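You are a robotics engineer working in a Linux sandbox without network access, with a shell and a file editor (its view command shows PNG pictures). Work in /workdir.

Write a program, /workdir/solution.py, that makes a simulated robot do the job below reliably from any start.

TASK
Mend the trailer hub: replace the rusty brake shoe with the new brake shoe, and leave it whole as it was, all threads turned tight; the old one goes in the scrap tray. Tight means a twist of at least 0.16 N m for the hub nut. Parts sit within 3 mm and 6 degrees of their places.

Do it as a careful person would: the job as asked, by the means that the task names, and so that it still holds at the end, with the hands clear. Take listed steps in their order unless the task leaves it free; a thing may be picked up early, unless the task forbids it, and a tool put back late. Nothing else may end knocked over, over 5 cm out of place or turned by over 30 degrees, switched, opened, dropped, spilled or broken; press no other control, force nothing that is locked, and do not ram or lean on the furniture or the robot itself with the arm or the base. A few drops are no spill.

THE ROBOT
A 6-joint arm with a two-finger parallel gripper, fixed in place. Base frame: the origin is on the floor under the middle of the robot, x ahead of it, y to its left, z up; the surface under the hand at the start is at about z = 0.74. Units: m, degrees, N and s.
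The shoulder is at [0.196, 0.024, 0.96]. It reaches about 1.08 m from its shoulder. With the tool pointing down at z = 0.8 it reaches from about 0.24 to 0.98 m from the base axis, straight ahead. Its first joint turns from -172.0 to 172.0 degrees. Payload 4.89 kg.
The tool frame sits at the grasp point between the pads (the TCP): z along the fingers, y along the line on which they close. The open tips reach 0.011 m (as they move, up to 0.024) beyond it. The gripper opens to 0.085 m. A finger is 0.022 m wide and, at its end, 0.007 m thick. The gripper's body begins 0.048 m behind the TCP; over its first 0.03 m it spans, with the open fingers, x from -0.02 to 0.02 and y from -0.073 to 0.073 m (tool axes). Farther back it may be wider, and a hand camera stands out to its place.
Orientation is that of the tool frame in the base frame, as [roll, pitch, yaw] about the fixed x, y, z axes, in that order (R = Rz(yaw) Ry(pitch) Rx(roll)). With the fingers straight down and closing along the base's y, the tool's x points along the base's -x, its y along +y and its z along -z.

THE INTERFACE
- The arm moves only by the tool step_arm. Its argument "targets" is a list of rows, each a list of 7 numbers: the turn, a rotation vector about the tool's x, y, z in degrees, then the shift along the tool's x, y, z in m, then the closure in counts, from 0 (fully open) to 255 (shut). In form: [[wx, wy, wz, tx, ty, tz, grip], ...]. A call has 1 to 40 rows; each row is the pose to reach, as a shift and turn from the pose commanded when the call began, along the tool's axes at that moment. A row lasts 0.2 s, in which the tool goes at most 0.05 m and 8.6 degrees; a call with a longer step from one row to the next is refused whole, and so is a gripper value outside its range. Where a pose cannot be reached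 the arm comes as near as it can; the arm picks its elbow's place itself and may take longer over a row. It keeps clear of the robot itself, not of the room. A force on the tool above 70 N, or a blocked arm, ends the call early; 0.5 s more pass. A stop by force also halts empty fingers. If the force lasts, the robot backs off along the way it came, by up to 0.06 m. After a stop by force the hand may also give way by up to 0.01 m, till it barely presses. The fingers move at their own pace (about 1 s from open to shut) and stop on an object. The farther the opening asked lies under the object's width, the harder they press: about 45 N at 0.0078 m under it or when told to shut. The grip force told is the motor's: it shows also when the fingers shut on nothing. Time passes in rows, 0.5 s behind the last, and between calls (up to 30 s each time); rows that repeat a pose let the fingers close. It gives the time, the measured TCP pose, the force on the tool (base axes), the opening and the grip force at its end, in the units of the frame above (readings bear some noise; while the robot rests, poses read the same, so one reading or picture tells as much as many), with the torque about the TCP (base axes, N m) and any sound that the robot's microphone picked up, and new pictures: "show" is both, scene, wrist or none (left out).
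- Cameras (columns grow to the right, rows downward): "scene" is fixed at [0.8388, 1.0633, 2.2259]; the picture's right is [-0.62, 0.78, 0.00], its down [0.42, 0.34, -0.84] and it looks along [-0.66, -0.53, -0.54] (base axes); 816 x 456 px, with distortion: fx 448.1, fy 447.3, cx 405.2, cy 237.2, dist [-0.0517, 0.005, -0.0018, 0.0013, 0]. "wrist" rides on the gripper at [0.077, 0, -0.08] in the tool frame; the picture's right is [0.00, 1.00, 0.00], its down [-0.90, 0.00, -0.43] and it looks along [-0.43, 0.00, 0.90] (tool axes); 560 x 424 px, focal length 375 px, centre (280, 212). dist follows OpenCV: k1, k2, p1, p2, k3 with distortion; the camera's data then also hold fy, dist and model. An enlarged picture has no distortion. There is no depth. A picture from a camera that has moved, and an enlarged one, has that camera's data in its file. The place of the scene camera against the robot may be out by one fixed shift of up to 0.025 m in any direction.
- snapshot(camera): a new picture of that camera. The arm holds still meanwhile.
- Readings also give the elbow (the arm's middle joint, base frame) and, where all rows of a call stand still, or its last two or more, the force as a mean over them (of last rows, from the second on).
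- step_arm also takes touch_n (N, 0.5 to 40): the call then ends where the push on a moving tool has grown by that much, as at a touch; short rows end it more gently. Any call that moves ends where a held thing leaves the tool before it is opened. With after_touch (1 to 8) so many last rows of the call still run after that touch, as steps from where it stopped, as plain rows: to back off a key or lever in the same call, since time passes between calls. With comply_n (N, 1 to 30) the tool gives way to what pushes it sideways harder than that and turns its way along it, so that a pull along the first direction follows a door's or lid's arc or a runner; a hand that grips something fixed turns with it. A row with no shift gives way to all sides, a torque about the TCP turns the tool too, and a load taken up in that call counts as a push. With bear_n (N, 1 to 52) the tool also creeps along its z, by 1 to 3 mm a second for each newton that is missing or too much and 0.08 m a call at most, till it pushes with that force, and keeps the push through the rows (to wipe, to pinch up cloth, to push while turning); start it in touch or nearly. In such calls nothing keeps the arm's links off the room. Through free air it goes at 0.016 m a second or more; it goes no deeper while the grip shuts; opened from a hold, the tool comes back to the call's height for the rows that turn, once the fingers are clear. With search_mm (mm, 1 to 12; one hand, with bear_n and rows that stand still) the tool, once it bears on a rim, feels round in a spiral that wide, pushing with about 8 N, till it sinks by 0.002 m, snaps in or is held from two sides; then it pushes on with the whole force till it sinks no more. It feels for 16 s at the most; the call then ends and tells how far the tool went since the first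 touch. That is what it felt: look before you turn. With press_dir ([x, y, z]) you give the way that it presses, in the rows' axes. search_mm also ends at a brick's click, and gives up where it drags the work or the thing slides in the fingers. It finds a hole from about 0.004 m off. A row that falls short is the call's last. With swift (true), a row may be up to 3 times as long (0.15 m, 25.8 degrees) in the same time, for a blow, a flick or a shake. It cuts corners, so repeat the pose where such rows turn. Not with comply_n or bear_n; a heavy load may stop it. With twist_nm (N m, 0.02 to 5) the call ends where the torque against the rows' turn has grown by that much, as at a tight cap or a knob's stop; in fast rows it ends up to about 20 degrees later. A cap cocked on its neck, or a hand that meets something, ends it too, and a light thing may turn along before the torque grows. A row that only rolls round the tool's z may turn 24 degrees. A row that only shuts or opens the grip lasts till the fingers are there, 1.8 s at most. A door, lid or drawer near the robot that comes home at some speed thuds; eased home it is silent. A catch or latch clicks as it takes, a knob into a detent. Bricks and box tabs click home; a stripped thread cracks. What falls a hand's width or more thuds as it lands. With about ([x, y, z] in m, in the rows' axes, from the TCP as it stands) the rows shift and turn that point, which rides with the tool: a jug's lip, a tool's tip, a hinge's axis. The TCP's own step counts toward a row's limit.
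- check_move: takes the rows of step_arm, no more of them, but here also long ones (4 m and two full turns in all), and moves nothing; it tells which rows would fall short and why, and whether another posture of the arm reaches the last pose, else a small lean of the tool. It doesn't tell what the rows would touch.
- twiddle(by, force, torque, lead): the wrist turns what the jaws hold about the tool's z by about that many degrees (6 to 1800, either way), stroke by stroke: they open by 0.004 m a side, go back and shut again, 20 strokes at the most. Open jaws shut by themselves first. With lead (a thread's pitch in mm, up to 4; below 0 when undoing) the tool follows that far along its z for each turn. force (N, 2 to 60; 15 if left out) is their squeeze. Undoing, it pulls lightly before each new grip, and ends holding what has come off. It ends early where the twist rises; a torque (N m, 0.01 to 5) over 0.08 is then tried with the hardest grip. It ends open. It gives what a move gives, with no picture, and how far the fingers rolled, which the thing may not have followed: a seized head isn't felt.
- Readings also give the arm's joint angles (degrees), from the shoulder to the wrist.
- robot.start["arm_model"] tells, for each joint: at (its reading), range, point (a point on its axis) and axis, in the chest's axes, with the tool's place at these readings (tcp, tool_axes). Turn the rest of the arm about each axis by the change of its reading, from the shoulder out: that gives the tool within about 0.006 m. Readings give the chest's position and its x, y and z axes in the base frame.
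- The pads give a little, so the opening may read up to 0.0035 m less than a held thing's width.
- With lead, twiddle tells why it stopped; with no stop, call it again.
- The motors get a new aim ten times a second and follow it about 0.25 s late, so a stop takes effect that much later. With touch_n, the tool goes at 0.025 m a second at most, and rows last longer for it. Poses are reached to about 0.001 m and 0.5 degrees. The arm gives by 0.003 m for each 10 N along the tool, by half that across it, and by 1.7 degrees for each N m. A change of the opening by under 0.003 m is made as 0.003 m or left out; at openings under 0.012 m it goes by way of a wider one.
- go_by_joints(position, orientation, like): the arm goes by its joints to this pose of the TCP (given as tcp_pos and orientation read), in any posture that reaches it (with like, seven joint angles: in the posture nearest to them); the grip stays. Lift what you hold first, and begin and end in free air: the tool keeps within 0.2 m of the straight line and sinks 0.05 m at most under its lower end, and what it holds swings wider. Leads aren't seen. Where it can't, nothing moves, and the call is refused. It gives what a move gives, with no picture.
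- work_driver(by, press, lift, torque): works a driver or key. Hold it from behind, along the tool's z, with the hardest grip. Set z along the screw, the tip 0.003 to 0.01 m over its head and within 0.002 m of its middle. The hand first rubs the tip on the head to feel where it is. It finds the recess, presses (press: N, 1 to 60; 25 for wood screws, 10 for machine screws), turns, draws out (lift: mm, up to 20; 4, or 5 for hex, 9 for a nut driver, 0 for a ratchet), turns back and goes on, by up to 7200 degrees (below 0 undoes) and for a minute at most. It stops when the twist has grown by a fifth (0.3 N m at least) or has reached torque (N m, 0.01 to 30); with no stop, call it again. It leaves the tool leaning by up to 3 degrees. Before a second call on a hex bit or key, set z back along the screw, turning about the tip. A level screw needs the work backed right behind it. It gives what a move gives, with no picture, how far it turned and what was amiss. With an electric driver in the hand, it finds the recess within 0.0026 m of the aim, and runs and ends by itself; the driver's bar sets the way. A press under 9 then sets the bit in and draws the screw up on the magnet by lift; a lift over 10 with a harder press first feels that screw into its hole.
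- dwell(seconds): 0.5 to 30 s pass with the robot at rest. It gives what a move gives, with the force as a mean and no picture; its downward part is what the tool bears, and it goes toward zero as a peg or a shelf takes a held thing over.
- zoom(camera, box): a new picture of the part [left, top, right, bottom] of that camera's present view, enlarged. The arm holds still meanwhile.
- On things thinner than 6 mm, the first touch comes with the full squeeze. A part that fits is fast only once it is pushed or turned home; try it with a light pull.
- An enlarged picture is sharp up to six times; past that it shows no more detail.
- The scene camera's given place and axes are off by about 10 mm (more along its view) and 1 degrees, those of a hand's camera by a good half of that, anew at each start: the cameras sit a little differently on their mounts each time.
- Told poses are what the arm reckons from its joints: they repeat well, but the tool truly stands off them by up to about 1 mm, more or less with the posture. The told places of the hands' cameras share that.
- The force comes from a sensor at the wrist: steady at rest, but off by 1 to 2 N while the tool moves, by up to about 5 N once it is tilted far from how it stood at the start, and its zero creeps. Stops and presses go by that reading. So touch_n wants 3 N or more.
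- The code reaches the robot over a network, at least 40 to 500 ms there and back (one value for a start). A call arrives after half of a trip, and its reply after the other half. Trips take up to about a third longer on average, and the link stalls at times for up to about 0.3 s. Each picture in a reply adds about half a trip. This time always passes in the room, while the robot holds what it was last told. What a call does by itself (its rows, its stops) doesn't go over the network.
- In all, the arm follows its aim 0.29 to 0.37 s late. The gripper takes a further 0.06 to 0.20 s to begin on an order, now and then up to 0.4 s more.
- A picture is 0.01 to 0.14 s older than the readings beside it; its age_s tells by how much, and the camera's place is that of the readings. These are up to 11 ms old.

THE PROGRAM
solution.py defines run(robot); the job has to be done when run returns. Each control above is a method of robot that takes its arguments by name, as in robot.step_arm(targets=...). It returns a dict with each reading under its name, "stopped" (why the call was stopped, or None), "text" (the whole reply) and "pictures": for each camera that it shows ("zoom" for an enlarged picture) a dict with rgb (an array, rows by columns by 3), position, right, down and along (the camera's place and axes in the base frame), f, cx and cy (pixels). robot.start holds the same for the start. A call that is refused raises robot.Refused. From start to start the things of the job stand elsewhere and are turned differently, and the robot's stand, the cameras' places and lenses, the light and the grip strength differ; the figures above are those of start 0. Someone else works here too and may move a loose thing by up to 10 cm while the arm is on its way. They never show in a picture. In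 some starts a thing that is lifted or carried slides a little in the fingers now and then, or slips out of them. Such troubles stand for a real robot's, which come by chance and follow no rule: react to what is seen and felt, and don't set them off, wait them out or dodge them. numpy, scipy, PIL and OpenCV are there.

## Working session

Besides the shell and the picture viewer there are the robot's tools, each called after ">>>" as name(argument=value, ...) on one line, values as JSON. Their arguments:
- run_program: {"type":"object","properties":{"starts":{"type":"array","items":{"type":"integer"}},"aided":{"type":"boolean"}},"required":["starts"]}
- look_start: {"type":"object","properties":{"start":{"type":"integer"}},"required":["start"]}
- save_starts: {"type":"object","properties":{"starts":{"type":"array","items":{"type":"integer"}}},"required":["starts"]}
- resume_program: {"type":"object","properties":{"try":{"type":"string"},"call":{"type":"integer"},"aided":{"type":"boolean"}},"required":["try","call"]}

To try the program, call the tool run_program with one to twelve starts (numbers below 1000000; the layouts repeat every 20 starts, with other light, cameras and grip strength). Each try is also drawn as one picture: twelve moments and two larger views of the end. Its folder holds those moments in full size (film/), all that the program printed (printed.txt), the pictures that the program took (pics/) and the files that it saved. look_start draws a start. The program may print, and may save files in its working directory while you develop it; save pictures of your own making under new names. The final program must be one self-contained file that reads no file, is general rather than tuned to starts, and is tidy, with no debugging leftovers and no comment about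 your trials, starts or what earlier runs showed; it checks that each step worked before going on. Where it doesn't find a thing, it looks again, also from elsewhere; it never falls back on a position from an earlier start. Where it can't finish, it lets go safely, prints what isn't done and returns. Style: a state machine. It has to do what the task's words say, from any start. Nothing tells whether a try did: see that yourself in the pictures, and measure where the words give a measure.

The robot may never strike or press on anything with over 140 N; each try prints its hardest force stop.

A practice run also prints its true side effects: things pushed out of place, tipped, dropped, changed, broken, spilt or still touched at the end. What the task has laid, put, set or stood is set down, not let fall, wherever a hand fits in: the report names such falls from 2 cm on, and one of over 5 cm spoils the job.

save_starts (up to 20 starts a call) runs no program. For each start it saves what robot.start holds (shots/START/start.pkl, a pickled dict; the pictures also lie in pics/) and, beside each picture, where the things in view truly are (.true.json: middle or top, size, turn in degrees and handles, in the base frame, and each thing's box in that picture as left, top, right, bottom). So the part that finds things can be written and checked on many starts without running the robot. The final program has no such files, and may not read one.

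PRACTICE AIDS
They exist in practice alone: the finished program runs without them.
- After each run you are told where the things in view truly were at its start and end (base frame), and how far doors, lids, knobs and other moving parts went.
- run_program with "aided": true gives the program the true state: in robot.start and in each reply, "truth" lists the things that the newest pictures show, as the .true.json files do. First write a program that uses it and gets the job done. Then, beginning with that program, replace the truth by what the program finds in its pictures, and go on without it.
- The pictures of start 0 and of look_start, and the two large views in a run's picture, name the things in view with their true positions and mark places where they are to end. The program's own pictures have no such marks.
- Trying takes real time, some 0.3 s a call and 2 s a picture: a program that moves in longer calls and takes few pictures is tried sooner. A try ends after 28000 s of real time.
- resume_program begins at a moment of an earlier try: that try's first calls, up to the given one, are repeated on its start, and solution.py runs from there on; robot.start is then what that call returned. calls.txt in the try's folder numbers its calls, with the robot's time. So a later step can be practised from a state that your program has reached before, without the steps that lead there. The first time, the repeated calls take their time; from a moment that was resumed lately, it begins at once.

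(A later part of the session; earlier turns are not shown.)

```bash
cd /workdir && cat collect.py arm.py
```

```text
import pickle
class C:
    def __init__(s,robot):
        s.r=robot; s.a=Arm(robot); s.n=0; s.T={}
        s.note(robot.start.get('truth'))
    def note(s,t):
        s.t=t or []
        for o in s.t: s.T[o['name']]=o
    def look(s,tag,box=None):
        r=s.r.snapshot(camera='wrist') if box is None else s.r.zoom(camera='wrist',box=box)
        p=r['pictures']['wrist' if box is None else 'zoom']
        pickle.dump((p,{k:v for k,v in s.a.now.items() if k!='pictures'},r.get('truth')),open(f'v{s.n:03d}_{tag}.pkl','wb')); s.n+=1
        if box is None: s.note(r.get('truth'))
        return p
    def zoom(s,tag,p,P,half=50):
        d=np.array(P)-p['position']; z=d@p['along']
        u=p['cx']+p['f']*(d@p['right'])/z; v=p['cy']+p['f']*(d@p['down'])/z
        hw=half*560/424; u=np.clip(u,hw,560-hw); v=np.clip(v,half,424-half)
        return s.look(tag,[int(u-hw),int(v-half),int(u+hw),int(v+half)])
    def near(s,name,P):
        o=[o for o in s.t if o['name']==name]
        return min(o,key=lambda o:span(o['centre'],P)) if o else None
    def W(s,u,v,h=0): return at_height(s.H,.745)+turn('z',s.U)@[u,v,h]
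    def hop(s,P,yaw,h=.19):
        a=s.a; z=.745+h
        a.rise(max(a.place[2],z)); a.go(at_height(P,z),down(s.U+yaw),pace=.03)
        a.go(P,down(s.U+yaw),pace=.03)
    def say(s,tag):
        l=s.a.now; print(tag,'t',l['t'],'h %.4f'%(l['tcp_pos'][2]-.745),'F',l['force'],'w',l['grip_width'],l['gripper_force'],s.a.sounds); s.a.sounds=''
    def grip(s,P,yaw,w,op,tiph,close=0):
        a=s.a; z=.745+tiph+tip_reach(w)
        a.jaws(op); a.go(at_height(P,z+.025),down(s.U+yaw),within=.0004)
        if a.feel(z,pace=.01): s.say('  early touch')
        a.jaws(close)
        if abs(a.opening-w)>.003: s.say('  MISS'); raise Trouble('miss')
        a.held_width=w
    def pull(s,name):
        a=s.a; F=[]
        for k in range(9):
            a.send([[0,0,0,0,0,-.0015]]*2); F.append(a.push)
        print('  pull',name,F,a.sounds); a.sounds=''
    def put(s,P,yaw,tiph,w,op,h=.19):
        a=s.a; z=.745+tiph+tip_reach(w)
        s.hop(at_height(P,z+.02),yaw,h); a.go(at_height(P,z+.012),within=.0004); t=a.feel(z-.005,4)
        a.jaws(op); a.rise(a.place[2]+.04)
    def press(s,name,P,op,h,fmax):
        a=s.a; z=.745+h+tip_reach(op)
        a.jaws(op); a.go(at_height(P,z+.012),within=.0004); a.feel(z-.003); F=[]
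        for k in range(14):
            a.send([[0,0,0,0,0,.003]]*2); F.append((round((a.place[2]-z)*1000,1),a.push,a.sounds)); a.sounds=''
            if a.push>fmax or F[-1][2]: break
        print('  press',name,F); a.rise(.745+.19)
def run(robot):
    s=C(robot); a=s.a
    s.H=np.array(s.T.get('brake drum',s.T.get('stub axle stand'))['centre']); s.U=wrap(s.T.get('stub axle stand',s.T.get('brake drum'))['yaw']+180)
    W=s.W; U=s.U
    a.go(W(0,.04,.33),down(U+90)); s.look('cal')
    for yaw,h,u,v in ((90,.20,0,0),(200,.20,0,0),(200,.28,0,0),(-10,.28,0,0),(-10,.20,0,0),(90,.24,0,-.05)):
        try: a.go(W(u,v,h),down(U+yaw)); s.look('cal')
        except Trouble: print('cal view out of reach',yaw,h)
    a.go(W(.2,.08,.24),down(U+90)); s.look('survey'); a.go(W(-.2,.03,.24)); s.look('survey')
    a.go(W(0,0,.2)); a.jaws(.01); a.go(W(0,0,.185),within=.0004); a.feel(.745+.16); s.say('captouch'); a.rise(.745+.2)
    spots=[(-.155,.14),(-.09,.145),(-.025,.145),(.04,.145),(-.23,.13),(-.31,.12),(.26,-.08),(.19,-.11),(-.37,0),(-.37,-.08)]
    ok=[q for q in spots if a.reaches([W(*q,.19),W(*q,.02)],down(U+90))]; print('spots',ok)
    parts={'dust cap':(.05,.07,.101,.026,.047),'hub nut':(.03,.046,.124,.003,.016),'thrust washer':(.038,.052,.118,.001,.006),'small bearing':(.047,.06,.103,.007,.015),'brake drum':(.066,.085,.032,.05,.077),'steady cap':(.016,.03,.062,.0015,.01),'steady spring':(.0125,.021,.048,.003,.013)}
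    spot={'dust cap':ok[5],'hub nut':ok[0],'thrust washer':ok[1],'small bearing':ok[4],'brake drum':(-.22,-.045),'steady cap':ok[3],'steady spring':ok[2]}
    seat=lambda n:W(-.057,0) if 'steady' in n else W(0,0)
    yawof=lambda n:180 if 'steady' in n else 90
    last={}
    def fetch(n,P,yaw,tiph=None):
        w,op,b,t,ht=parts[n]
        s.hop(at_height(P,.745+.13+ht/2),yaw); a.jaws(op); s.look('hover '+n); o=s.near(n,P)
        if o is None: a.rise(.745+.3); s.look('search '+n); o=s.near(n,P)
        if span(o['centre'],P)>.005 or o['tilt']>3 or o['foot_top_z'][0]>.747: print('  MOVED',n,(turn('z',-U)@(np.array(o['centre'])-W(0,0))).round(3),'was',(turn('z',-U)@(P-W(0,0))).round(3),o['tilt'],o['foot_top_z'])
        P=np.array(o['centre']); 
        if n=='hub nut': yaw=90+wrap(o['yaw']-U,60)
        if 'steady' in n: P=P-polar(.003,U+yaw)
        s.hop(at_height(P,.745+ht+.04),yaw,.15); p=s.look('near '+n); s.zoom('nearz '+n,p,o['centre'],80)
        s.grip(P,yaw,w,op,o['foot_top_z'][0]-.745+(t if tiph is None else tiph),.008 if n=='steady spring' else 0); s.look('gripped '+n)
    def remove(n):
        w,op,b,t,ht=parts[n]; P=seat(n); yaw=yawof(n)
        s.hop(at_height(P,.745+.19),yaw); a.jaws(op); p=s.look('seat '+n)
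        if n=='hub nut': s.zoom('seatz '+n,p,W(0,0,.14),80)
        s.grip(P,yaw,w,op,b+t,.008 if n=='steady spring' else 0)
        H=.235 if n=='brake drum' else .20 if n=='dust cap' else .19
        try:
            if n=='hub nut':
                a.jaws(.044); roll=a.now['joint angles'][6]; extra=60*np.floor((172-roll)/60); yaw0=a.yaw-extra; z=a.place[2]
                for k in range(9):
                    a.go(at_height(P,z),down(yaw0),within=.0006); a.jaws(0)
                    st=300 if roll+extra-300>-173 else 240
                    a.send([[0,0,-st*i/15,0,0,-.0015*st/360*i/15] for i in range(1,16)]); l=a.now; z+=.0015*st/360
                    a.send([[0,0,0,0,0,-.004]]*2); print('  stroke',k,st,l['force'],l['wrist_torque'][2],l['grip_width'],'pull',a.push,round(a.place[2]-z,4))
                    if a.place[2]-z>.002: break
                    a.send([[0,0,0,0,0,.004]]); a.jaws(.044)
                a.held_width=w
            elif n in('dust cap','small bearing','steady cap'): s.pull(n)
            a.rise(.745+H); s.look('lifted '+n)
            s.put(W(*spot[n]),yaw,t,w,op,H); last[n]=W(*spot[n])+(polar(.003,U+yaw) if 'steady' in n else 0); return
        except Dropped: s.say('  DROP '+n); P=a.place
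        for k in range(3):
            try:
                a.rise(.745+.2); s.look('dropped '+n); o=s.near(n,P); print('  lies',o); 
                if o['foot_top_z'][0]<.747: last[n]=np.array(o['centre']); return
                fetch(n,np.array(o['centre']),yaw); s.put(W(*spot[n]),yaw,t,w,op,H); last[n]=W(*spot[n]); return
            except Dropped: s.say('  DROP '+n)
    def refit(n):
        w,op,b,t,ht=parts[n]; P=seat(n); yaw=yawof(n)
        H=.235 if n=='brake drum' else .20 if n=='dust cap' else .185
        for k in range(4):
            try:
                fetch(n,last[n],yaw,.005 if n=='small bearing' else None)
                s.hop(at_height(P,.745+H),yaw,H); p=s.look('held '+n); o=s.near(n,P); s.zoom('heldz '+n,p,o['centre'],90)
                print('  held',n,((np.array(o['centre'])-a.place)@a.axes).round(4),o['tilt'])
                z=.745+b+t+tip_reach(w)
                if 'steady' in n: a.go(at_height(P,z+.03))
                a.go(at_height(P,a.place[2]-.002),within=.0003); a.feel(z-.005,4,.008); print('  stop above seat %.4f'%(a.place[2]-z))
                if n=='small bearing' and a.place[2]-z>.004: a.feel(z,8); print('  stop above seat %.4f'%(a.place[2]-z))
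                break
            except Dropped:
                s.say('  DROP '+n); Q=a.place; a.rise(.745+.2); s.look('dropped '+n); o=s.near(n,Q); print('  lies',o); last[n]=np.array(o['centre'])
        if n=='hub nut':
            a.held_width=None
            for k in range(4):
                a.take(robot.twiddle(by=1800,force=20,lead=1.5,torque=.35)); print('  twiddle',a.now.get('fingers rolled'),a.now['stopped'],a.place[2]-z,a.opening)
                if a.now['stopped']: break
        a.jaws(op); a.rise(a.place[2]+.035)
        if n=='small bearing': s.press(n,P,.029,.118,40)
        if n=='steady cap': s.press(n,P,.008,.072,45)
        if n=='dust cap': s.press(n,P,.02,.148,50)
        a.rise(.745+.19); s.look('done '+n); o=s.near(n,P); print('done',n,(turn('z',-U)@(np.array(o['centre'])-W(0,0))).round(4),o['tilt'])
    for n in list(parts)[:5]: remove(n)
    def brake(tag):
        for yaw,u,v in ((90,0,-.03),(180,0,0),(0,0,0)):
            s.hop(W(u,v,.185),yaw); s.look(tag)
    a.jaws(.085); brake('brake'); o=s.T['rusty brake shoe']; print('rusty',(turn('z',-U)@(np.array(o['centre'])-W(0,0))).round(3))
    for n in list(parts)[5:]: remove(n)
    corner={1:45,-1:135}
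    for sg in (1,-1):
        s.hop(W(0,sg*.041,.19),90); s.grip(W(0,sg*.041),90,.046,.056,.0515,.038); s.say('spring'); a.rise(.745+.19); s.look('lifted return spring')
        s.put(W(*polar(.109,corner[sg])[:2]),corner[sg],.0155,.046,.056)
    a.jaws(.085); brake('bare')
    G=W(*polar(.0745,160)[:2]); s.hop(at_height(G,.745+.19),70); s.grip(G,70,.0067,.017,.0505); a.rise(.745+.19)
    s.hop(W(.22,.1,.17),70); s.look('tray'); T=np.array(s.T['shoe scrap']['top']); print('tray',(turn('z',-U)@(T-W(0,0))).round(3))
    s.put(T+turn('z',U)@[-.035,.033,0],70,.0245,.0067,.02,.12); s.look('scrapped')
    s.hop(W(.18,.06,.17),90); a.jaws(.085); s.look('hover shoe'); o=s.near('brake shoe',W(.18,.06)); y=o['yaw']; print('shoe',(turn('z',-U)@(np.array(o['centre'])-W(0,0))).round(3),y-U)
    for off in (20,32):
        G=np.array(o['centre'])-polar(.0485,y)+polar(.0745,y+off)
        if a.can_roll(G,y+off-90): break
    s.hop(at_height(G,.745+.09),y+off-90-U,.15); s.look('near shoe'); s.grip(G,y+off-90-U,.0067,.02,.0205); s.look('gripped shoe')
    G=W(*polar(.0745,180+off)[:2]); s.hop(at_height(G,.745+.19),90+off); a.go(at_height(G,.745+.11),within=.0003); s.look('held shoe'); a.feel(.745+.069,4); s.say('shoe')
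    a.jaws(.016); a.rise(.745+.19); a.jaws(.085); brake('newshoe'); print(s.near('brake shoe',G))
    for sg in (-1,1):
        P=W(*polar(.109,corner[sg])[:2]); s.hop(at_height(P,.745+.12),corner[sg]); a.jaws(.056); p=s.look('hover return spring'); o=s.near('return spring',P); s.zoom('nearz return spring',p,o['centre'],100); print('  spring',o['tilt'],span(o['centre'],P))
        s.grip(np.array(o['centre']),wrap(o['yaw']+90-U-corner[sg],180)+corner[sg],.046,.056,.0155,.038)
        s.hop(W(0,sg*.041,.19),90); s.look('held return spring'); a.go(W(0,sg*.041,.09),within=.0003); a.feel(.745+.068,4); s.say('spring in'); a.jaws(.056); a.rise(.745+.19)
    a.jaws(.085); brake('springs'); print([(o['centre'],o['tilt']) for o in s.t if 'return' in o['name']])
    for n in list(parts)[::-1]: refit(n)
import cv2
import numpy as np
from scipy.optimize import least_squares, minimize
from scipy.spatial.transform import Rotation

UP = np.array([0.0, 0.0, 1.0])
FULL_OPENING = 0.0853


class Trouble(Exception):
    """A step did not work and has to be looked at again."""


class Dropped(Trouble):
    """The held part has left the fingers."""


def wrap(angle, period=360.0):
    return (angle + period / 2) % period - period / 2


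def polar(radius, angle, z=0.0):
    return np.array([radius * np.cos(np.radians(angle)), radius * np.sin(np.radians(angle)), z])


def heading(vector):
    return np.degrees(np.arctan2(vector[1], vector[0]))


def span(a, b):
    """Level distance between two points."""
    return float(np.hypot(a[0] - b[0], a[1] - b[1]))


def at_height(point, z):
    return np.array([point[0], point[1], z])


def turn(axis, angle):
    return Rotation.from_euler(axis, angle, degrees=True).as_matrix()


def down(yaw, lean=0.0):
    """Fingers down, the camera on the side of yaw; lean swings the fingertips to that side."""
    return turn("z", yaw) @ turn("x", 180) @ turn("y", lean)


def yaw_of(axes):
    return heading(axes[:, 1]) + 90


def tip_reach(opening):
    """How far the fingertips stand beyond the TCP at this opening."""
    return 0.024 - 0.935 * (0.05715 - np.sqrt(0.05715 ** 2 - (opening / 2 - 0.005) ** 2))


class Arm:
    """Moves the tool to poses in the base frame and watches what it holds."""

    def __init__(self, robot):
        self.robot = robot
        self.now = robot.start
        self.closure = 0
        self.held_width = None
        self.sounds = ""
        model = robot.start["arm_model"]
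        self.base = np.array(model["point"][0]) + robot.start["chest position"]
        self.side_step = abs((np.array(model["tcp"]) - model["point"][0]) @ model["axis"][1])
        self.roll_limit = model["range"][6][1] - 2

    @property
    def place(self):
        return np.array(self.now["tcp_pos"], float)

    @property
    def axes(self):
        return Rotation.from_euler("xyz", self.now["orientation"], degrees=True).as_matrix()

    @property
    def yaw(self):
        return yaw_of(self.axes)

    @property
    def opening(self):
        return self.now["grip_width"]

    @property
    def push(self):
        return self.now["force"][2]

    def wrist_roll(self, place, yaw):
        """The last joint's angle with the fingers down at this place and yaw."""
        swing = heading(place - self.base) - np.degrees(np.arcsin(self.side_step / span(place, self.base)))
        return wrap(swing + 180 - yaw), swing

    def can_roll(self, place, yaw):
        return abs(self.wrist_roll(place, yaw)[0]) < self.roll_limit

    def rows(self, places, axes, pace):
        """Rows along a polyline, turning the way that keeps the wrist inside its range."""
        start, first = self.place, self.axes
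        line = np.vstack([start, places])
        roll, swing = self.wrist_roll(line[-1], yaw_of(axes))
        joints = self.now["joint angles"]
        rough = wrap(swing - joints[0]) - (roll - joints[6])
        spin = rough + wrap(yaw_of(axes) - yaw_of(first) - rough)
        rest = Rotation.from_matrix(first.T @ turn("z", -spin) @ axes).as_rotvec()
        marks = np.r_[0, np.cumsum(np.linalg.norm(np.diff(line, axis=0), axis=1) + 1e-9)]
        angle = abs(spin) + np.degrees(np.linalg.norm(rest))
        count = int(np.ceil(max(marks[-1] / pace, angle / 8.0, 1)))
        rows = []
        for share in np.arange(1, count + 1) / count:
            point = np.array([np.interp(share * marks[-1], marks, line[:, k]) for k in range(3)])
            pose = turn("z", spin * share) @ first @ Rotation.from_rotvec(rest * share).as_matrix()
            rows.append([*Rotation.from_matrix(first.T @ pose).as_rotvec(degrees=True), *first.T @ (point - start)])
        return rows

    def send(self, rows, **options):
        self.take(self.robot.step_arm(targets=[[*map(float, row), self.closure] for row in rows], **options))

    def take(self, reply):
        self.now = reply
        self.sounds += "".join(line for line in reply["text"].split("\n") if line.startswith("heard"))
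        if self.held_width is not None and self.opening < self.held_width - 0.002:
            self.held_width = None
            raise Dropped("the part has left the fingers")

    def follow(self, places, axes=None, pace=0.04):
        """Goes through free air along the places."""
        axes = self.axes if axes is None else axes
        rows = np.array(self.rows(places, axes, pace))
        while len(rows):
            part, rows = rows[:40], rows[40:]
            self.send(part)
            if self.now["stopped"] or "out of reach" in self.now["text"]:
                if "left the tool" not in (self.now["stopped"] or ""):
                    raise Trouble("the arm was stopped on its way")
            done = Rotation.from_rotvec(part[-1, :3], degrees=True)
            for row in rows:
                row[:3] = (done.inv() * Rotation.from_rotvec(row[:3], degrees=True)).as_rotvec(degrees=True)
                row[3:] = done.inv().apply(row[3:] - part[-1, 3:])

    def go(self, place, axes=None, pace=0.04, within=0.003):
        """Goes straight to a pose, and corrects till the reading agrees."""
        axes = self.axes if axes is None else axes
        for _ in range(5):
            miss = (self.place - place) * [1, 1, min(1.0, within / 0.0007)]
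            skew = np.degrees(Rotation.from_matrix(self.axes.T @ axes).magnitude())
            if np.linalg.norm(miss) < within and skew < max(0.4, within * 500):
                return
            self.follow([place], axes, pace)

    def rise(self, z, pace=0.02):
        self.go(at_height(self.place, z), pace=pace)

    def feel(self, z, force=3.0, pace=0.005):
        """Lowers the tool to z; tells whether it met something on the way."""
        pace = max(pace, abs(self.place[2] - z) / 39)
        self.send(self.rows([at_height(self.place, z)], self.axes, pace), touch_n=force)
        return bool(self.now["stopped"])

    def jaws(self, opening):
        self.held_width = None
        self.closure = int(np.clip(round(255 * (1 - opening / FULL_OPENING)), 0, 255))
        self.send([[0] * 6])

    def reaches(self, places, axes):
        """Whether the arm could go along these places, ending with these axes."""
        if not self.can_roll(places[-1], yaw_of(axes)):
            return False
        rows = self.rows(places, axes, 0.04)
        rows = rows[::-max(1, -(-len(rows) // 40))][::-1]
        reply = self.robot.check_move(targets=[[*map(float, row), self.closure] for row in rows])
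        return "every row is in reach" in reply["text"]
```

View /workdir/start0/pics/000_scene.png

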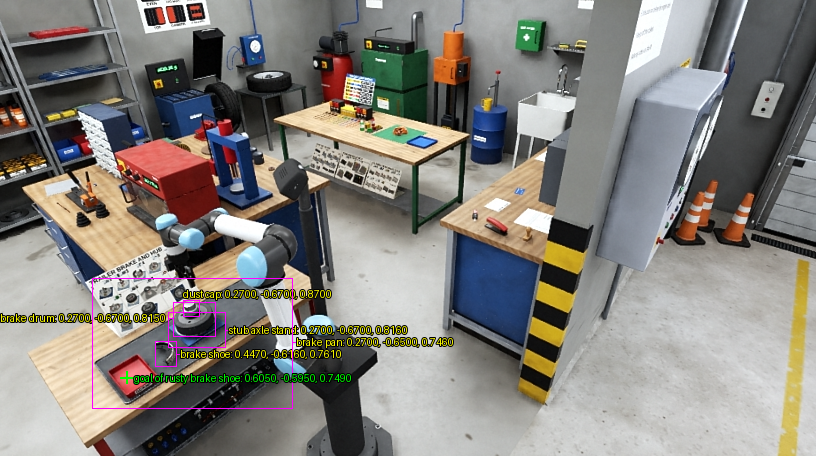

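```bash
cd /workdir && cat t2.py t4.py pk.py t6.py; ls runs/029_start1 | tr '\n' ' '; echo; cat runs/029_start1/printed.txt | cut -c1-260 | head -120
```

```text
import pickle,glob,time
exec(open('src/a_base.py').read()+open('src/b_vision.py').read())
def load(d,pat,mount=np.zeros(6)):
    out=[]
    for f in sorted(glob.glob(f'runs/{d}/v*_{pat}.pkl')):
        p,l,t=pickle.load(open(f,'rb')); v=View(p,mount); v.truth=t; v.now=l; v.name=f; out.append(v)
    return out
def tru(v,name,near=None):
    near=v.now['tcp_pos'] if near is None else near
    o=[o for o in v.truth if o['name']==name]
    return min(o,key=lambda o:np.linalg.norm(np.array(o['centre'])-near)) if o else None
def profile(v,colour,c,rs,arc=(0,360)):
    pts=c+rs[:,None,None]*spokes(90,*arc)[None]; return np.nanmedian(v.sample(colour,pts),1)
def edgesof(v,colour,c,r0,r1,arc=(0,360)):
    rs=np.arange(r0,r1,.00005); p=profile(v,colour,c,rs,arc); g=np.gradient(cv2.GaussianBlur(p[None],(0,0),3)[0]); a=abs(g)
    return [(round(rs[i]*1000,2),round(float(g[i]*20),2)) for i in range(1,len(a)-1) if a[i]>a[i-1] and a[i]>=a[i+1] and a[i]>.2*a.max()]
def drumo(R): return np.vstack([ring(R,0,48)]+[ring(.005,0,10,hole=True,centre=polar(.05,45+90*k)) for k in range(4)])
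if __name__=='__main__':
  for d in ('029_start1','029_start14'):
    V=load(d,'cal'); o=tru(V[0],'stub axle stand'); H=np.array(o['centre']); level=.812
    mount=np.zeros(6); marks=np.vstack([spokes(4)*.05,spokes(8)*.062]); hub=upright(at_height(H,level),o['yaw']); R=.0625
    for it in range(3):
        t=time.time(); P=[fit([v],'light',drumo(R),hub,shift=.006 if it==0 else .001,rise=.005 if it==0 else .002,spin=1,rounds=24) for v in V]
        mount,hub,err=calibrate(V,marks,P,mount,level); print(time.time()-t,[round(p.match,2) for p in P],(mount[:3]*1000).round(1),np.degrees(mount[3:]).round(2),((hub.centre-H)*1000).round(1),hub.yaw,err)
        print(' annulus',[edgesof(v,'light',hub.centre,.055,.07) for v in V[:4]],'hole',edgesof(V[1],'light',hub.point(polar(.05,-45)),.002,.008))
    top=fit([V[1],V[2],V[5],V[3],V[4]],'light',ring(.025,0,48),upright(at_height(hub.centre,.893)),shift=.001,rise=.004,rounds=30); print('cap top',top.centre-at_height(hub.centre,0),top.match)
    print(edgesof(V[1],'light',top.centre,.02,.03))
    print('camera in tool',(V[0].position-V[0].now['tcp_pos'])@Rotation.from_euler('xyz',V[0].now['orientation'],degrees=True).as_matrix())
    B=[v for v in load(d,'brake',mount)]; c=tru(B[0],'steady cap')['centre']
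    for c in [o['centre'] for o in B[0].truth if o['name']=='steady cap']:
        q=fit([b for b in B if (np.array(c)-hub.centre)@(b.position-hub.centre)*[1][0]>-1 and span(b.position,c)<.1],'green',np.vstack([cylinder(.008,.01,24,2),ring(.0028,.005,8,hole=True)]),upright(c),shift=.001,rise=.004,rounds=24); print('green',q.centre,c,q.match)
from t2 import *
def drumo(R=.063,r=.0056): return np.vstack([ring(R,0,48)]+[ring(r,0,10,hole=True,centre=polar(.05,45+90*k)) for k in range(4)])
HOLES=spokes(4)*.05
def calib(V,hub,level,free=False):
    S=[]
    for v in V:
        p=fit([v],'light',drumo(),hub,shift=.006,rise=.008,spin=1,rounds=24)
        for h in HOLES:
            q=fit([v],'light',ring(.0056,0,24,hole=True),upright(p.point(h)),shift=.0005)
            if q.match>.95: S.append((v,h,v.project(q.centre)))
    def misses(x):
        for v in V: v.remount(x[:6])
        P=upright([*x[6:8],level],x[8]); return np.ravel([v.project(P.point(h*(x[9] if free else 1)))-s for v,h,s in S])
    r=least_squares(misses,np.r_[np.zeros(6),hub.centre[:2],hub.yaw,1],x_scale=[.001]*3+[.005]*3+[.001,.001,1,.01],loss='soft_l1',f_scale=.3); e=misses(r.x)
    return r.x,len(S),np.sqrt(np.mean(e**2))
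M={}
for d in ('029_start1','029_start14'):
  for free in (False,):
    V=load(d,'cal'); o=tru(V[0],'stub axle stand'); H=np.array(o['centre']); level=.8275
    x,n,e=calib(V,upright(at_height(H,level),o['yaw']),level,free); mount=x[:6]
    print(n,round(e,2),(mount[:3]*1000).round(1),np.degrees(mount[3:]).round(2),((x[6:8]-H[:2])*1000).round(1),x[8:])
    M[d]=(mount,np.r_[x[6:8],level],x[8])
    B=load(d,'brake',mount)+load(d,'seat steady cap',mount)
    green=np.vstack([cylinder(.008,.01,24,2),ring(.0028,.005,8,hole=True)])
    for c in [o['centre'] for o in B[0].truth if o['name']=='steady cap']:
        W=[b for b in B if span(b.position,c)<.11]
        q=fit(W,'green',green,upright(c),shift=.001,rise=.003,rounds=30); print('  green',len(W),((q.centre-c)*1000).round(1),q.match,span(q.centre,x[6:9]))
    for name,col,out,ht in (('thrust washer','copper',np.vstack([ring(.0187,.003,32),ring(.0107,.003,24,hole=True)]),.006),('steady cap','green',green,.01),('hub nut','gold',np.vstack([polygon(6,.03,.008,6),ring(.0103,.008,24,hole=True)]),.016),('small bearing','blue',np.vstack([ring(.0203,.0075,32),ring(.0168,.0075,32,hole=True)]),.015)):
        W=load(d,'hover '+name,mount)[-1:]+load(d,'near '+name,mount)[-1:]; o=tru(W[-1],name)
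        q=fit(W,col,out,upright(o['centre'],o['yaw']),shift=.001,rise=.003,spin=3,rounds=30); print('  ',name,((q.centre-o['centre'])*1000).round(1),'h',round(q.centre[2]-.745-ht/2,4),q.match,end=' ')
        Z=load(d,'nearz '+name,mount)[-1]; print([(float(a),b) for a,b in edgesof(Z,col,q.centre+UP*ht/2,.001,.025)])
pickle.dump(M,open('mounts.pkl','wb'))
import sys,pickle,cv2,numpy as np
out,cols,sc=sys.argv[1],int(sys.argv[2]),float(sys.argv[3]); ims=[]
for f in sys.argv[4:]:
    im=pickle.load(open(f,'rb'))[0]['rgb'][:,:,::-1]
    im=cv2.resize(im,(int(560*sc),int(424*sc)),interpolation=cv2.INTER_AREA)
    cv2.putText(im,f.split('/')[-2][:3]+' '+f.split('/')[-1][:-4],(4,14),0,.45,(0,255,0),1); ims.append(im)
while len(ims)%cols: ims.append(ims[0]*0)
cv2.imwrite(out,np.vstack([np.hstack(ims[i:i+cols]) for i in range(0,len(ims),cols)]))
from t5 import *
def along_x(o,shift=0): return moved(o,turn('y',90),shift)
def spring(r=.0055,L=.046,wz=-.004,hx=.0433,tip=-.0155,w=.0012):
    P=[along_x(cylinder(r,L,16,8))]
    for s in (-1,1):
        P+=[along_x(cylinder(w,hx-L/2-.002,12,4,False),[s*(hx+L/2)/2,0,wz]),moved(cylinder(w,wz-tip,12,4),np.eye(3),[s*hx,0,(wz+tip)/2])]
    return np.vstack(P)
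def cap(rt=.0247,zt=.02,rs=.0315,zs=-.004,ri=.025):
    w=spokes(24); return np.vstack([ring(rt,zt,40),edges(w*rs+zs*UP,w,UP,w),edges(w*ri+zs*UP,-w,UP,w)])
def draw(v,o,p,sc=2):
    im=cv2.resize(v.picture['rgb'][:,:,::-1],None,fx=sc,fy=sc,interpolation=cv2.INTER_CUBIC); ray=p.local(v.position)-o[:,:3]
    a,b=(ray*o[:,6:9]).sum(1)>0,(ray*o[:,9:12]).sum(1)>0; live=np.where(o[:,12]>0,a^b,a&b)
    for q in (v.project(p.point(o[live,:3]))+.5)*sc-.5: cv2.circle(im,(int(q[0]*16),int(q[1]*16)),20,(0,255,0),-1,16,4)
    return im
def tune(sets,col,make,x0,names,steps):
    x=np.array(x0,float)
    def total(x): 
        o=make(**dict(zip(names,x))); return np.mean([fit(V,col,o,p,shift=.0007,rise=r,spin=s,tilt=t,rounds=14).score for V,p,r,s,t in sets])
    best=total(x)
    for sc in (1,1,.5,.5,.25):
        for k in range(len(x)):
            for s in (1,-1):
                while True:
                    y=x.copy(); y[k]+=s*steps[k]*sc; t=total(y)
                    if t<=best+.0005: break
                    x,best=y,t
    print(dict(zip(names,x.round(4).tolist())),best); return dict(zip(names,x))
if __name__=='__main__':
    S=[];C=[]
    for d in M:
        m=M[d][0]
        for v in load(d,'hover dust cap',m)[-1:]:
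            W=[v]+load(d,'near dust cap',m)[-1:]; o=tru(W[-1],'dust cap'); p=fit(W,'light',cap(),upright(at_height(o['centre'],.745+.0235)),shift=.002); C.append((W,p,0,0,0))
        W=load(d,'cal',m)[1:6]; p=upright(at_height(M[d][1],.745+.101+.0235)); C.append((W,p,0,0,0))
        for v in load(d,'held return spring',m):
            o=tru(v,'return spring'); p=fit([v],'red',spring(),upright(np.array(o['centre'])+[0,0,.005],o['yaw']),shift=.001,rise=.001,spin=1,tilt=2); S.append(([v],p,.001,.5,1.5))
        for v,z in zip(load(d,'hover return spring',m),load(d,'nearz return spring',m)):
            o=tru(v,'return spring'); p=fit([z],'red',spring(),upright(at_height(o['centre'],.745+.0175),o['yaw']),shift=.001,spin=1); S.append(([z],p,0,.5,0))
    a=tune(C,'light',cap,[.0247,.02,.0315,-.004,.025],['rt','zt','rs','zs','ri'],[.0004,.001,.0004,.001,.0004])
    b=tune(S,'red',spring,[.0055,.046,-.004,.0433,-.0155,.0012],['r','L','wz','hx','tip','w'],[.0002,.0005,.0005,.0004,.0005,.0002])
    ims=[draw(V[-1],cap(**a),fit(V,'light',cap(**a),p,shift=.001),1.4) for V,p,*_ in C[:2]]+[draw(V[0],spring(**b),fit(V,'red',spring(**b),p,shift=.001,rise=r,spin=s,tilt=t),1.4) for V,p,r,s,t in (S[0],S[2])]
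    cv2.imwrite('m.png',np.vstack([np.hstack(ims[:2]),np.hstack(ims[2:])]))
calls.txt film.png go.log printed.txt solution.py v000_cal.pkl v001_cal.pkl v002_cal.pkl v003_cal.pkl v004_cal.pkl v005_cal.pkl v006_cal.pkl v007_survey.pkl v008_survey.pkl v009_seat dust cap.pkl v010_lifted dust cap.pkl v011_dropped dust cap.pkl v012_seat hub nut.pkl v013_seatz hub nut.pkl v014_lifted hub nut.pkl v015_seat thrust washer.pkl v016_lifted thrust washer.pkl v017_seat small bearing.pkl v018_lifted small bearing.pkl v019_seat brake drum.pkl v020_lifted brake drum.pkl v021_brake.pkl v022_brake.pkl v023_brake.pkl v024_seat steady cap.pkl v025_lifted steady cap.pkl v026_seat steady spring.pkl v027_lifted steady spring.pkl v028_lifted return spring.pkl v029_lifted return spring.pkl v030_bare.pkl v031_bare.pkl v032_bare.pkl v033_tray.pkl v034_scrapped.pkl v035_hover shoe.pkl v036_near shoe.pkl v037_gripped shoe.pkl v038_held shoe.pkl v039_newshoe.pkl v040_newshoe.pkl v041_newshoe.pkl v042_hover return spring.pkl v043_nearz return spring.pkl v044_held return spring.pkl v045_hover return spring.pkl v046_nearz return spring.pkl v047_held return spring.pkl v048_springs.pkl v049_springs.pkl v050_springs.pkl v051_hover steady spring.pkl v052_near steady spring.pkl v053_nearz steady spring.pkl v054_gripped steady spring.pkl v055_held steady spring.pkl v056_heldz steady spring.pkl v057_done steady spring.pkl v058_hover steady cap.pkl v059_near steady cap.pkl v060_nearz steady cap.pkl v061_gripped steady cap.pkl v062_held steady cap.pkl v063_heldz steady cap.pkl v064_done steady cap.pkl v065_hover brake drum.pkl v066_near brake drum.pkl v067_nearz brake drum.pkl v068_gripped brake drum.pkl v069_held brake drum.pkl v070_heldz brake drum.pkl v071_done brake drum.pkl v072_hover small bearing.pkl v073_near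 small bearing.pkl v074_nearz small bearing.pkl v075_gripped small bearing.pkl v076_held small bearing.pkl v077_heldz small bearing.pkl v078_done small bearing.pkl v079_hover thrust washer.pkl v080_near thrust washer.pkl v081_nearz thrust washer.pkl v082_gripped thrust washer.pkl v083_held thrust washer.pkl v084_heldz thrust washer.pkl v085_done thrust washer.pkl v086_hover hub nut.pkl v087_near hub nut.pkl v088_nearz hub nut.pkl v089_gripped hub nut.pkl v090_held hub nut.pkl v091_heldz hub nut.pkl v092_done hub nut.pkl v093_hover dust cap.pkl v094_near dust cap.pkl v095_nearz dust cap.pkl v096_gripped dust cap.pkl v097_held dust cap.pkl v098_heldz dust cap.pkl v099_done dust cap.pkl 
captouch t 37.6 h 0.1723 F [-0.3, 0.4, 1.0] w 0.01 0.1 
spots [(-0.155, 0.14), (-0.09, 0.145), (-0.025, 0.145), (0.04, 0.145), (-0.23, 0.13), (-0.31, 0.12), (0.26, -0.08), (0.19, -0.11), (-0.37, 0), (-0.37, -0.08)]
  pull dust cap [-4.6, -8.3, -0.6, -0.6, -0.1, 0.0, 0.2, -0.3, 0.1] heard: pop
  DROP dust cap t 71.1 h 0.0842 F [0.0, -0.3, 0.1] w 0.0124 9.8 heard: thud
  lies {'name': 'dust cap', 'centre': [0.355, -0.41, 0.769], 'size': [0.064, 0.064, 0.048], 'yaw': -141.0, 'tilt': 0, 'foot_top_z': [0.745, 0.792]}
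  stroke 0 300 [-0.1, 0.1, 0.5] -0.07 0.03 pull -10.8 0.0005
  stroke 1 300 [-0.4, 0.1, 0.6] -0.04 0.03 pull -10.5 0.0
  stroke 2 300 [-0.3, 0.6, -0.2] -0.04 0.03 pull -11.1 -0.0001
  stroke 3 300 [-0.4, 2.6, 0.9] -0.04 0.03 pull -8.0 0.0001
  stroke 4 300 [-0.2, -0.1, 0.8] -0.03 0.03 pull -0.2 0.0041
  pull small bearing [-2.4, -8.3, -8.8, -0.7, -0.9, -0.4, 0.2, -0.1, -0.3] 
rusty [-0.047  0.001  0.046]
  pull steady cap [-2.1, -7.9, -11.2, 1.0, 0.1, -0.2, -0.1, 0.1, -0.5] heard: pop
spring t 397.8 h 0.0729 F [-0.3, -0.8, 0.2] w 0.046 30.2 
spring t 420.1 h 0.0732 F [-1.7, -1.3, 2.3] w 0.046 30.3 
tray [0.335 0.075 0.004]
shoe [0.184 0.098 0.016] -146.0
shoe t 523.2 h 0.0794 F [-1.5, -1.5, -1.8] w 0.0065 39.4 
{'name': 'brake shoe', 'centre': [0.631, -0.316, 0.791], 'size': [0.061, 0.148, 0.033], 'yaw': -135.0, 'tilt': 0, 'foot_top_z': [0.775, 0.808]}
  spring 0 0.0014142135623730963
spring in t 570.8 h 0.0726 F [-0.7, -0.7, -0.1] w 0.046 30.7 
  spring 0 0.0010000000000000009
spring in t 600.6 h 0.0727 F [-0.1, -0.5, 0.8] w 0.046 30.1 
[([0.636, -0.255, 0.794], 0), ([0.694, -0.312, 0.794], 0)]
  held steady spring [0.0027 0.0008 0.02  ] 0
  stop above seat 0.0209
done steady spring [-0.0587  0.0007  0.054 ] 0
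  held steady cap [0.0033 0.0004 0.021 ] 0
  stop above seat 0.0067
  press steady cap [(np.float64(0.5), 6.6, ''), (np.float64(0.4), 13.0, ''), (np.float64(0.2), 19.7, ''), (np.float64(-0.5), 24.8, 'heard: snap')]
done steady cap [-0.0601  0.0007  0.067 ] 0
  held brake drum [ 0.0014 -0.0001  0.0292] 0
  stop above seat 0.0003
done brake drum [0.     0.0014 0.07  ] 0
  held small bearing [ 0.0004 -0.0002  0.0187] 0
  stop above seat 0.0012
  press small bearing [(np.float64(3.2), 5.8, ''), (np.float64(3.1), 12.4, ''), (np.float64(2.9), 18.6, ''), (np.float64(0.4), 19.3, ''), (np.float64(-0.4), 23.7, ''), (np.float64(-0.2), 30.3, ''), (np.float64(-0.2), 36.3, ''), (np.float64(-0.3), 43.1, '')]
done small bearing [0.   0.   0.11] 0
  held thrust washer [0.0001 0.0005 0.0202] 1
  stop above seat -0.0009
done thrust washer [0.    0.    0.121] 0
  held hub nut [ 0.0007 -0.0003  0.0183] 1
  stop above seat 0.0067
  twiddle 1040.0 None 0.0029243818968932578 0.0451
  twiddle 383.0 the twist at the wrist rose to the torque asked for 0.002224381896893224 0.0451
done hub nut [0.    0.    0.132] 0
  held dust cap [ 0.0001 -0.0003  0.0219] 0
  stop above seat 0.0008
  press dust cap [(np.float64(1.3), 6.2, ''), (np.float64(1.1), 12.5, ''), (np.float64(1.0), 17.0, ''), (np.float64(-0.1), 21.7, 'heard: snap')]
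done dust cap [0.0007 0.0007 0.125 ] 0
```

```bash
cd /workdir && d=runs/029_start1 && python pk.py m.png 4 0.8 $d/v000* $d/v001* $d/v007* $d/v008* $d/v012* $d/v015* $d/v017* $d/v019* $d/v021* $d/v022* $d/v023* $d/v031* $d/v033* $d/v034* $d/v036* $d/v038* && cat runs/029_start14/printed.txt | cut -c1-220; cat shots/0/pics/*wrist*.true.json | head -c 2500
```

```text
captouch t 42.4 h 0.1716 F [-0.3, -0.3, 1.1] w 0.0104 0.1 
spots [(-0.155, 0.14), (-0.09, 0.145), (-0.025, 0.145), (0.04, 0.145), (-0.23, 0.13), (-0.31, 0.12), (0.26, -0.08), (0.19, -0.11), (-0.37, 0), (-0.37, -0.08)]
  pull dust cap [-2.0, -7.9, -0.2, -0.9, -0.7, -1.0, -0.8, -1.0, -0.8] heard: pop
  stroke 0 240 [-0.1, -0.3, -0.2] -0.02 0.0299 pull -10.7 0.0002
  stroke 1 240 [-2.8, -4.8, 0.2] -0.02 0.0299 pull -8.4 -0.0002
  stroke 2 240 [-0.3, -2.3, 1.4] -0.03 0.0299 pull -8.8 -0.0006
  stroke 3 240 [-1.8, -1.9, -0.1] -0.04 0.0299 pull -7.0 0.0004
  stroke 4 240 [0.3, -3.3, 0.1] -0.03 0.0299 pull -7.7 -0.0001
  stroke 5 240 [-2.0, -2.5, -0.4] -0.03 0.0299 pull -1.3 0.0033
  pull small bearing [-2.5, -8.3, -11.3, -0.7, -1.2, -1.2, -1.2, -0.7, -1.4] 
  DROP brake drum t 305.4 h 0.0871 F [0.5, 2.6, 14.2] w 0.0583 40.8 
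  lies {'name': 'brake drum', 'centre': [0.54, -0.61, 0.783], 'size': [0.172, 0.172, 0.077], 'yaw': -135.0, 'tilt': 0, 'foot_top_z': [0.745, 0.822]}
rusty [-0.048  0.     0.046]
  pull steady cap [-4.9, -8.5, -14.0, -0.1, 0.0, -0.1, -0.4, -0.2, -0.1] heard: pop
spring t 406.9 h 0.0732 F [0.0, -0.6, 0.6] w 0.0461 31.3 
spring t 432.6 h 0.0730 F [-0.2, -0.5, 0.3] w 0.0461 32.1 
tray [0.335 0.075 0.004]
shoe [0.197 0.011 0.016] -180.0
shoe t 526.8 h 0.0995 F [0.6, 0.4, -2.4] w 0.0068 40.9 
{'name': 'brake shoe', 'centre': [0.631, -0.459, 0.791], 'size': [0.061, 0.148, 0.033], 'yaw': -135.0, 'tilt': 0, 'foot_top_z': [0.775, 0.808]}
  spring 0 0.0010000000000000009
spring in t 577.0 h 0.0723 F [0.4, -0.4, 0.6] w 0.0461 35.1 
  spring 0 0.0014142135623730963
spring in t 602.5 h 0.0729 F [0.0, -0.4, 0.7] w 0.0461 35.3 
[([0.637, -0.394, 0.794], 0), ([0.694, -0.452, 0.794], 0)]
  held steady spring [0.0029 0.0002 0.0184] 0
  stop above seat 0.0193
done steady spring [-0.0601  0.0007  0.054 ] 0
  held steady cap [0.0033 0.0001 0.0204] 0
  stop above seat 0.0009
  press steady cap [(np.float64(-0.1), 5.8, ''), (np.float64(-0.2), 11.4, ''), (np.float64(-0.4), 17.3, ''), (np.float64(-1.3), 21.3, 'heard: snap')]
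done steady cap [-0.0594  0.      0.067 ] 0
  held brake drum [-0.0004  0.0002  0.029 ] 0
  stop above seat 0.0005
done brake drum [ 0.0007 -0.0007  0.07  ] 0
  held small bearing [-0.0006  0.0005  0.0186] 0
  stop above seat 0.0096
  stop above seat 0.0020
  press small bearing [(np.float64(2.9), 5.3, ''), (np.float64(1.7), 9.0, ''), (np.float64(1.2), 13.8, ''), (np.float64(1.1), 19.4, ''), (np.float64(-1.0), 21.8, ''), (np.float64(-1.0), 27.9, ''), (np.float64(-0.9), 34.0
done small bearing [0.   0.   0.11] 0
  held thrust washer [0.0015 0.0006 0.0205] 0
  stop above seat 0.0221
done thrust washer [-0.0007  0.0007  0.121 ] 0
  held hub nut [0.0005 0.0006 0.0191] 1
  stop above seat 0.0067
  twiddle 1050.0 None 0.002824381896893269 0.0454
  twiddle 383.0 the twist at the wrist rose to the torque asked for 0.001924381896893257 0.0454
done hub nut [0.    0.    0.132] 0
  held dust cap [0.0003 0.0007 0.0226] 0
  stop above seat 0.0013
  press dust cap [(np.float64(0.7), 5.8, ''), (np.float64(0.5), 11.7, ''), (np.float64(0.1), 17.7, ''), (np.float64(-0.8), 21.4, 'heard: snap')]
done dust cap [ 0.0007 -0.0007  0.125 ] 0
{"time_s": 0.0, "things": [{"name": "brake shoe", "centre": [0.447, -0.616, 0.761], "size": [0.061, 0.148, 0.033], "yaw": 171.0, "tilt": 0, "foot_top_z": [0.745, 0.778], "box": [155, 211, 272, 267]}, {"name": "brake drum", "centre": [0.27, -0.67, 0.815], "size": [0.172, 0.172, 0.077], "yaw": -180.0, "tilt": 0, "foot_top_z": [0.777, 0.854], "box": [36, 0, 233, 190]}, {"name": "dust cap", "centre": [0.27, -0.67, 0.87], "size": [0.064, 0.064, 0.048], "yaw": -180.0, "tilt": 0, "foot_top_z": [0.846, 0.893], "box": [69, 67, 162, 149]}, {"name": "shoe scrap", "top": [0.605, -0.595, 0.749], "size": [0.124, 0.184], "yaw": 180.0}, {"name": "stub axle stand", "centre":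 [0.27, -0.67, 0.816], "size": [0.19, 0.19, 0.143], "yaw": 180.0, "tilt": 0, "foot_top_z": [0.745, 0.888], "box": [47, 0, 247, 175]}, {"name": "brake pan", "centre": [0.27, -0.65, 0.746], "size": [0.84, 0.34, 0.013], "yaw": 180.0, "tilt": 0, "foot_top_z": [0.74, 0.753], "box": [0, 0, 336, 371]}]}
```

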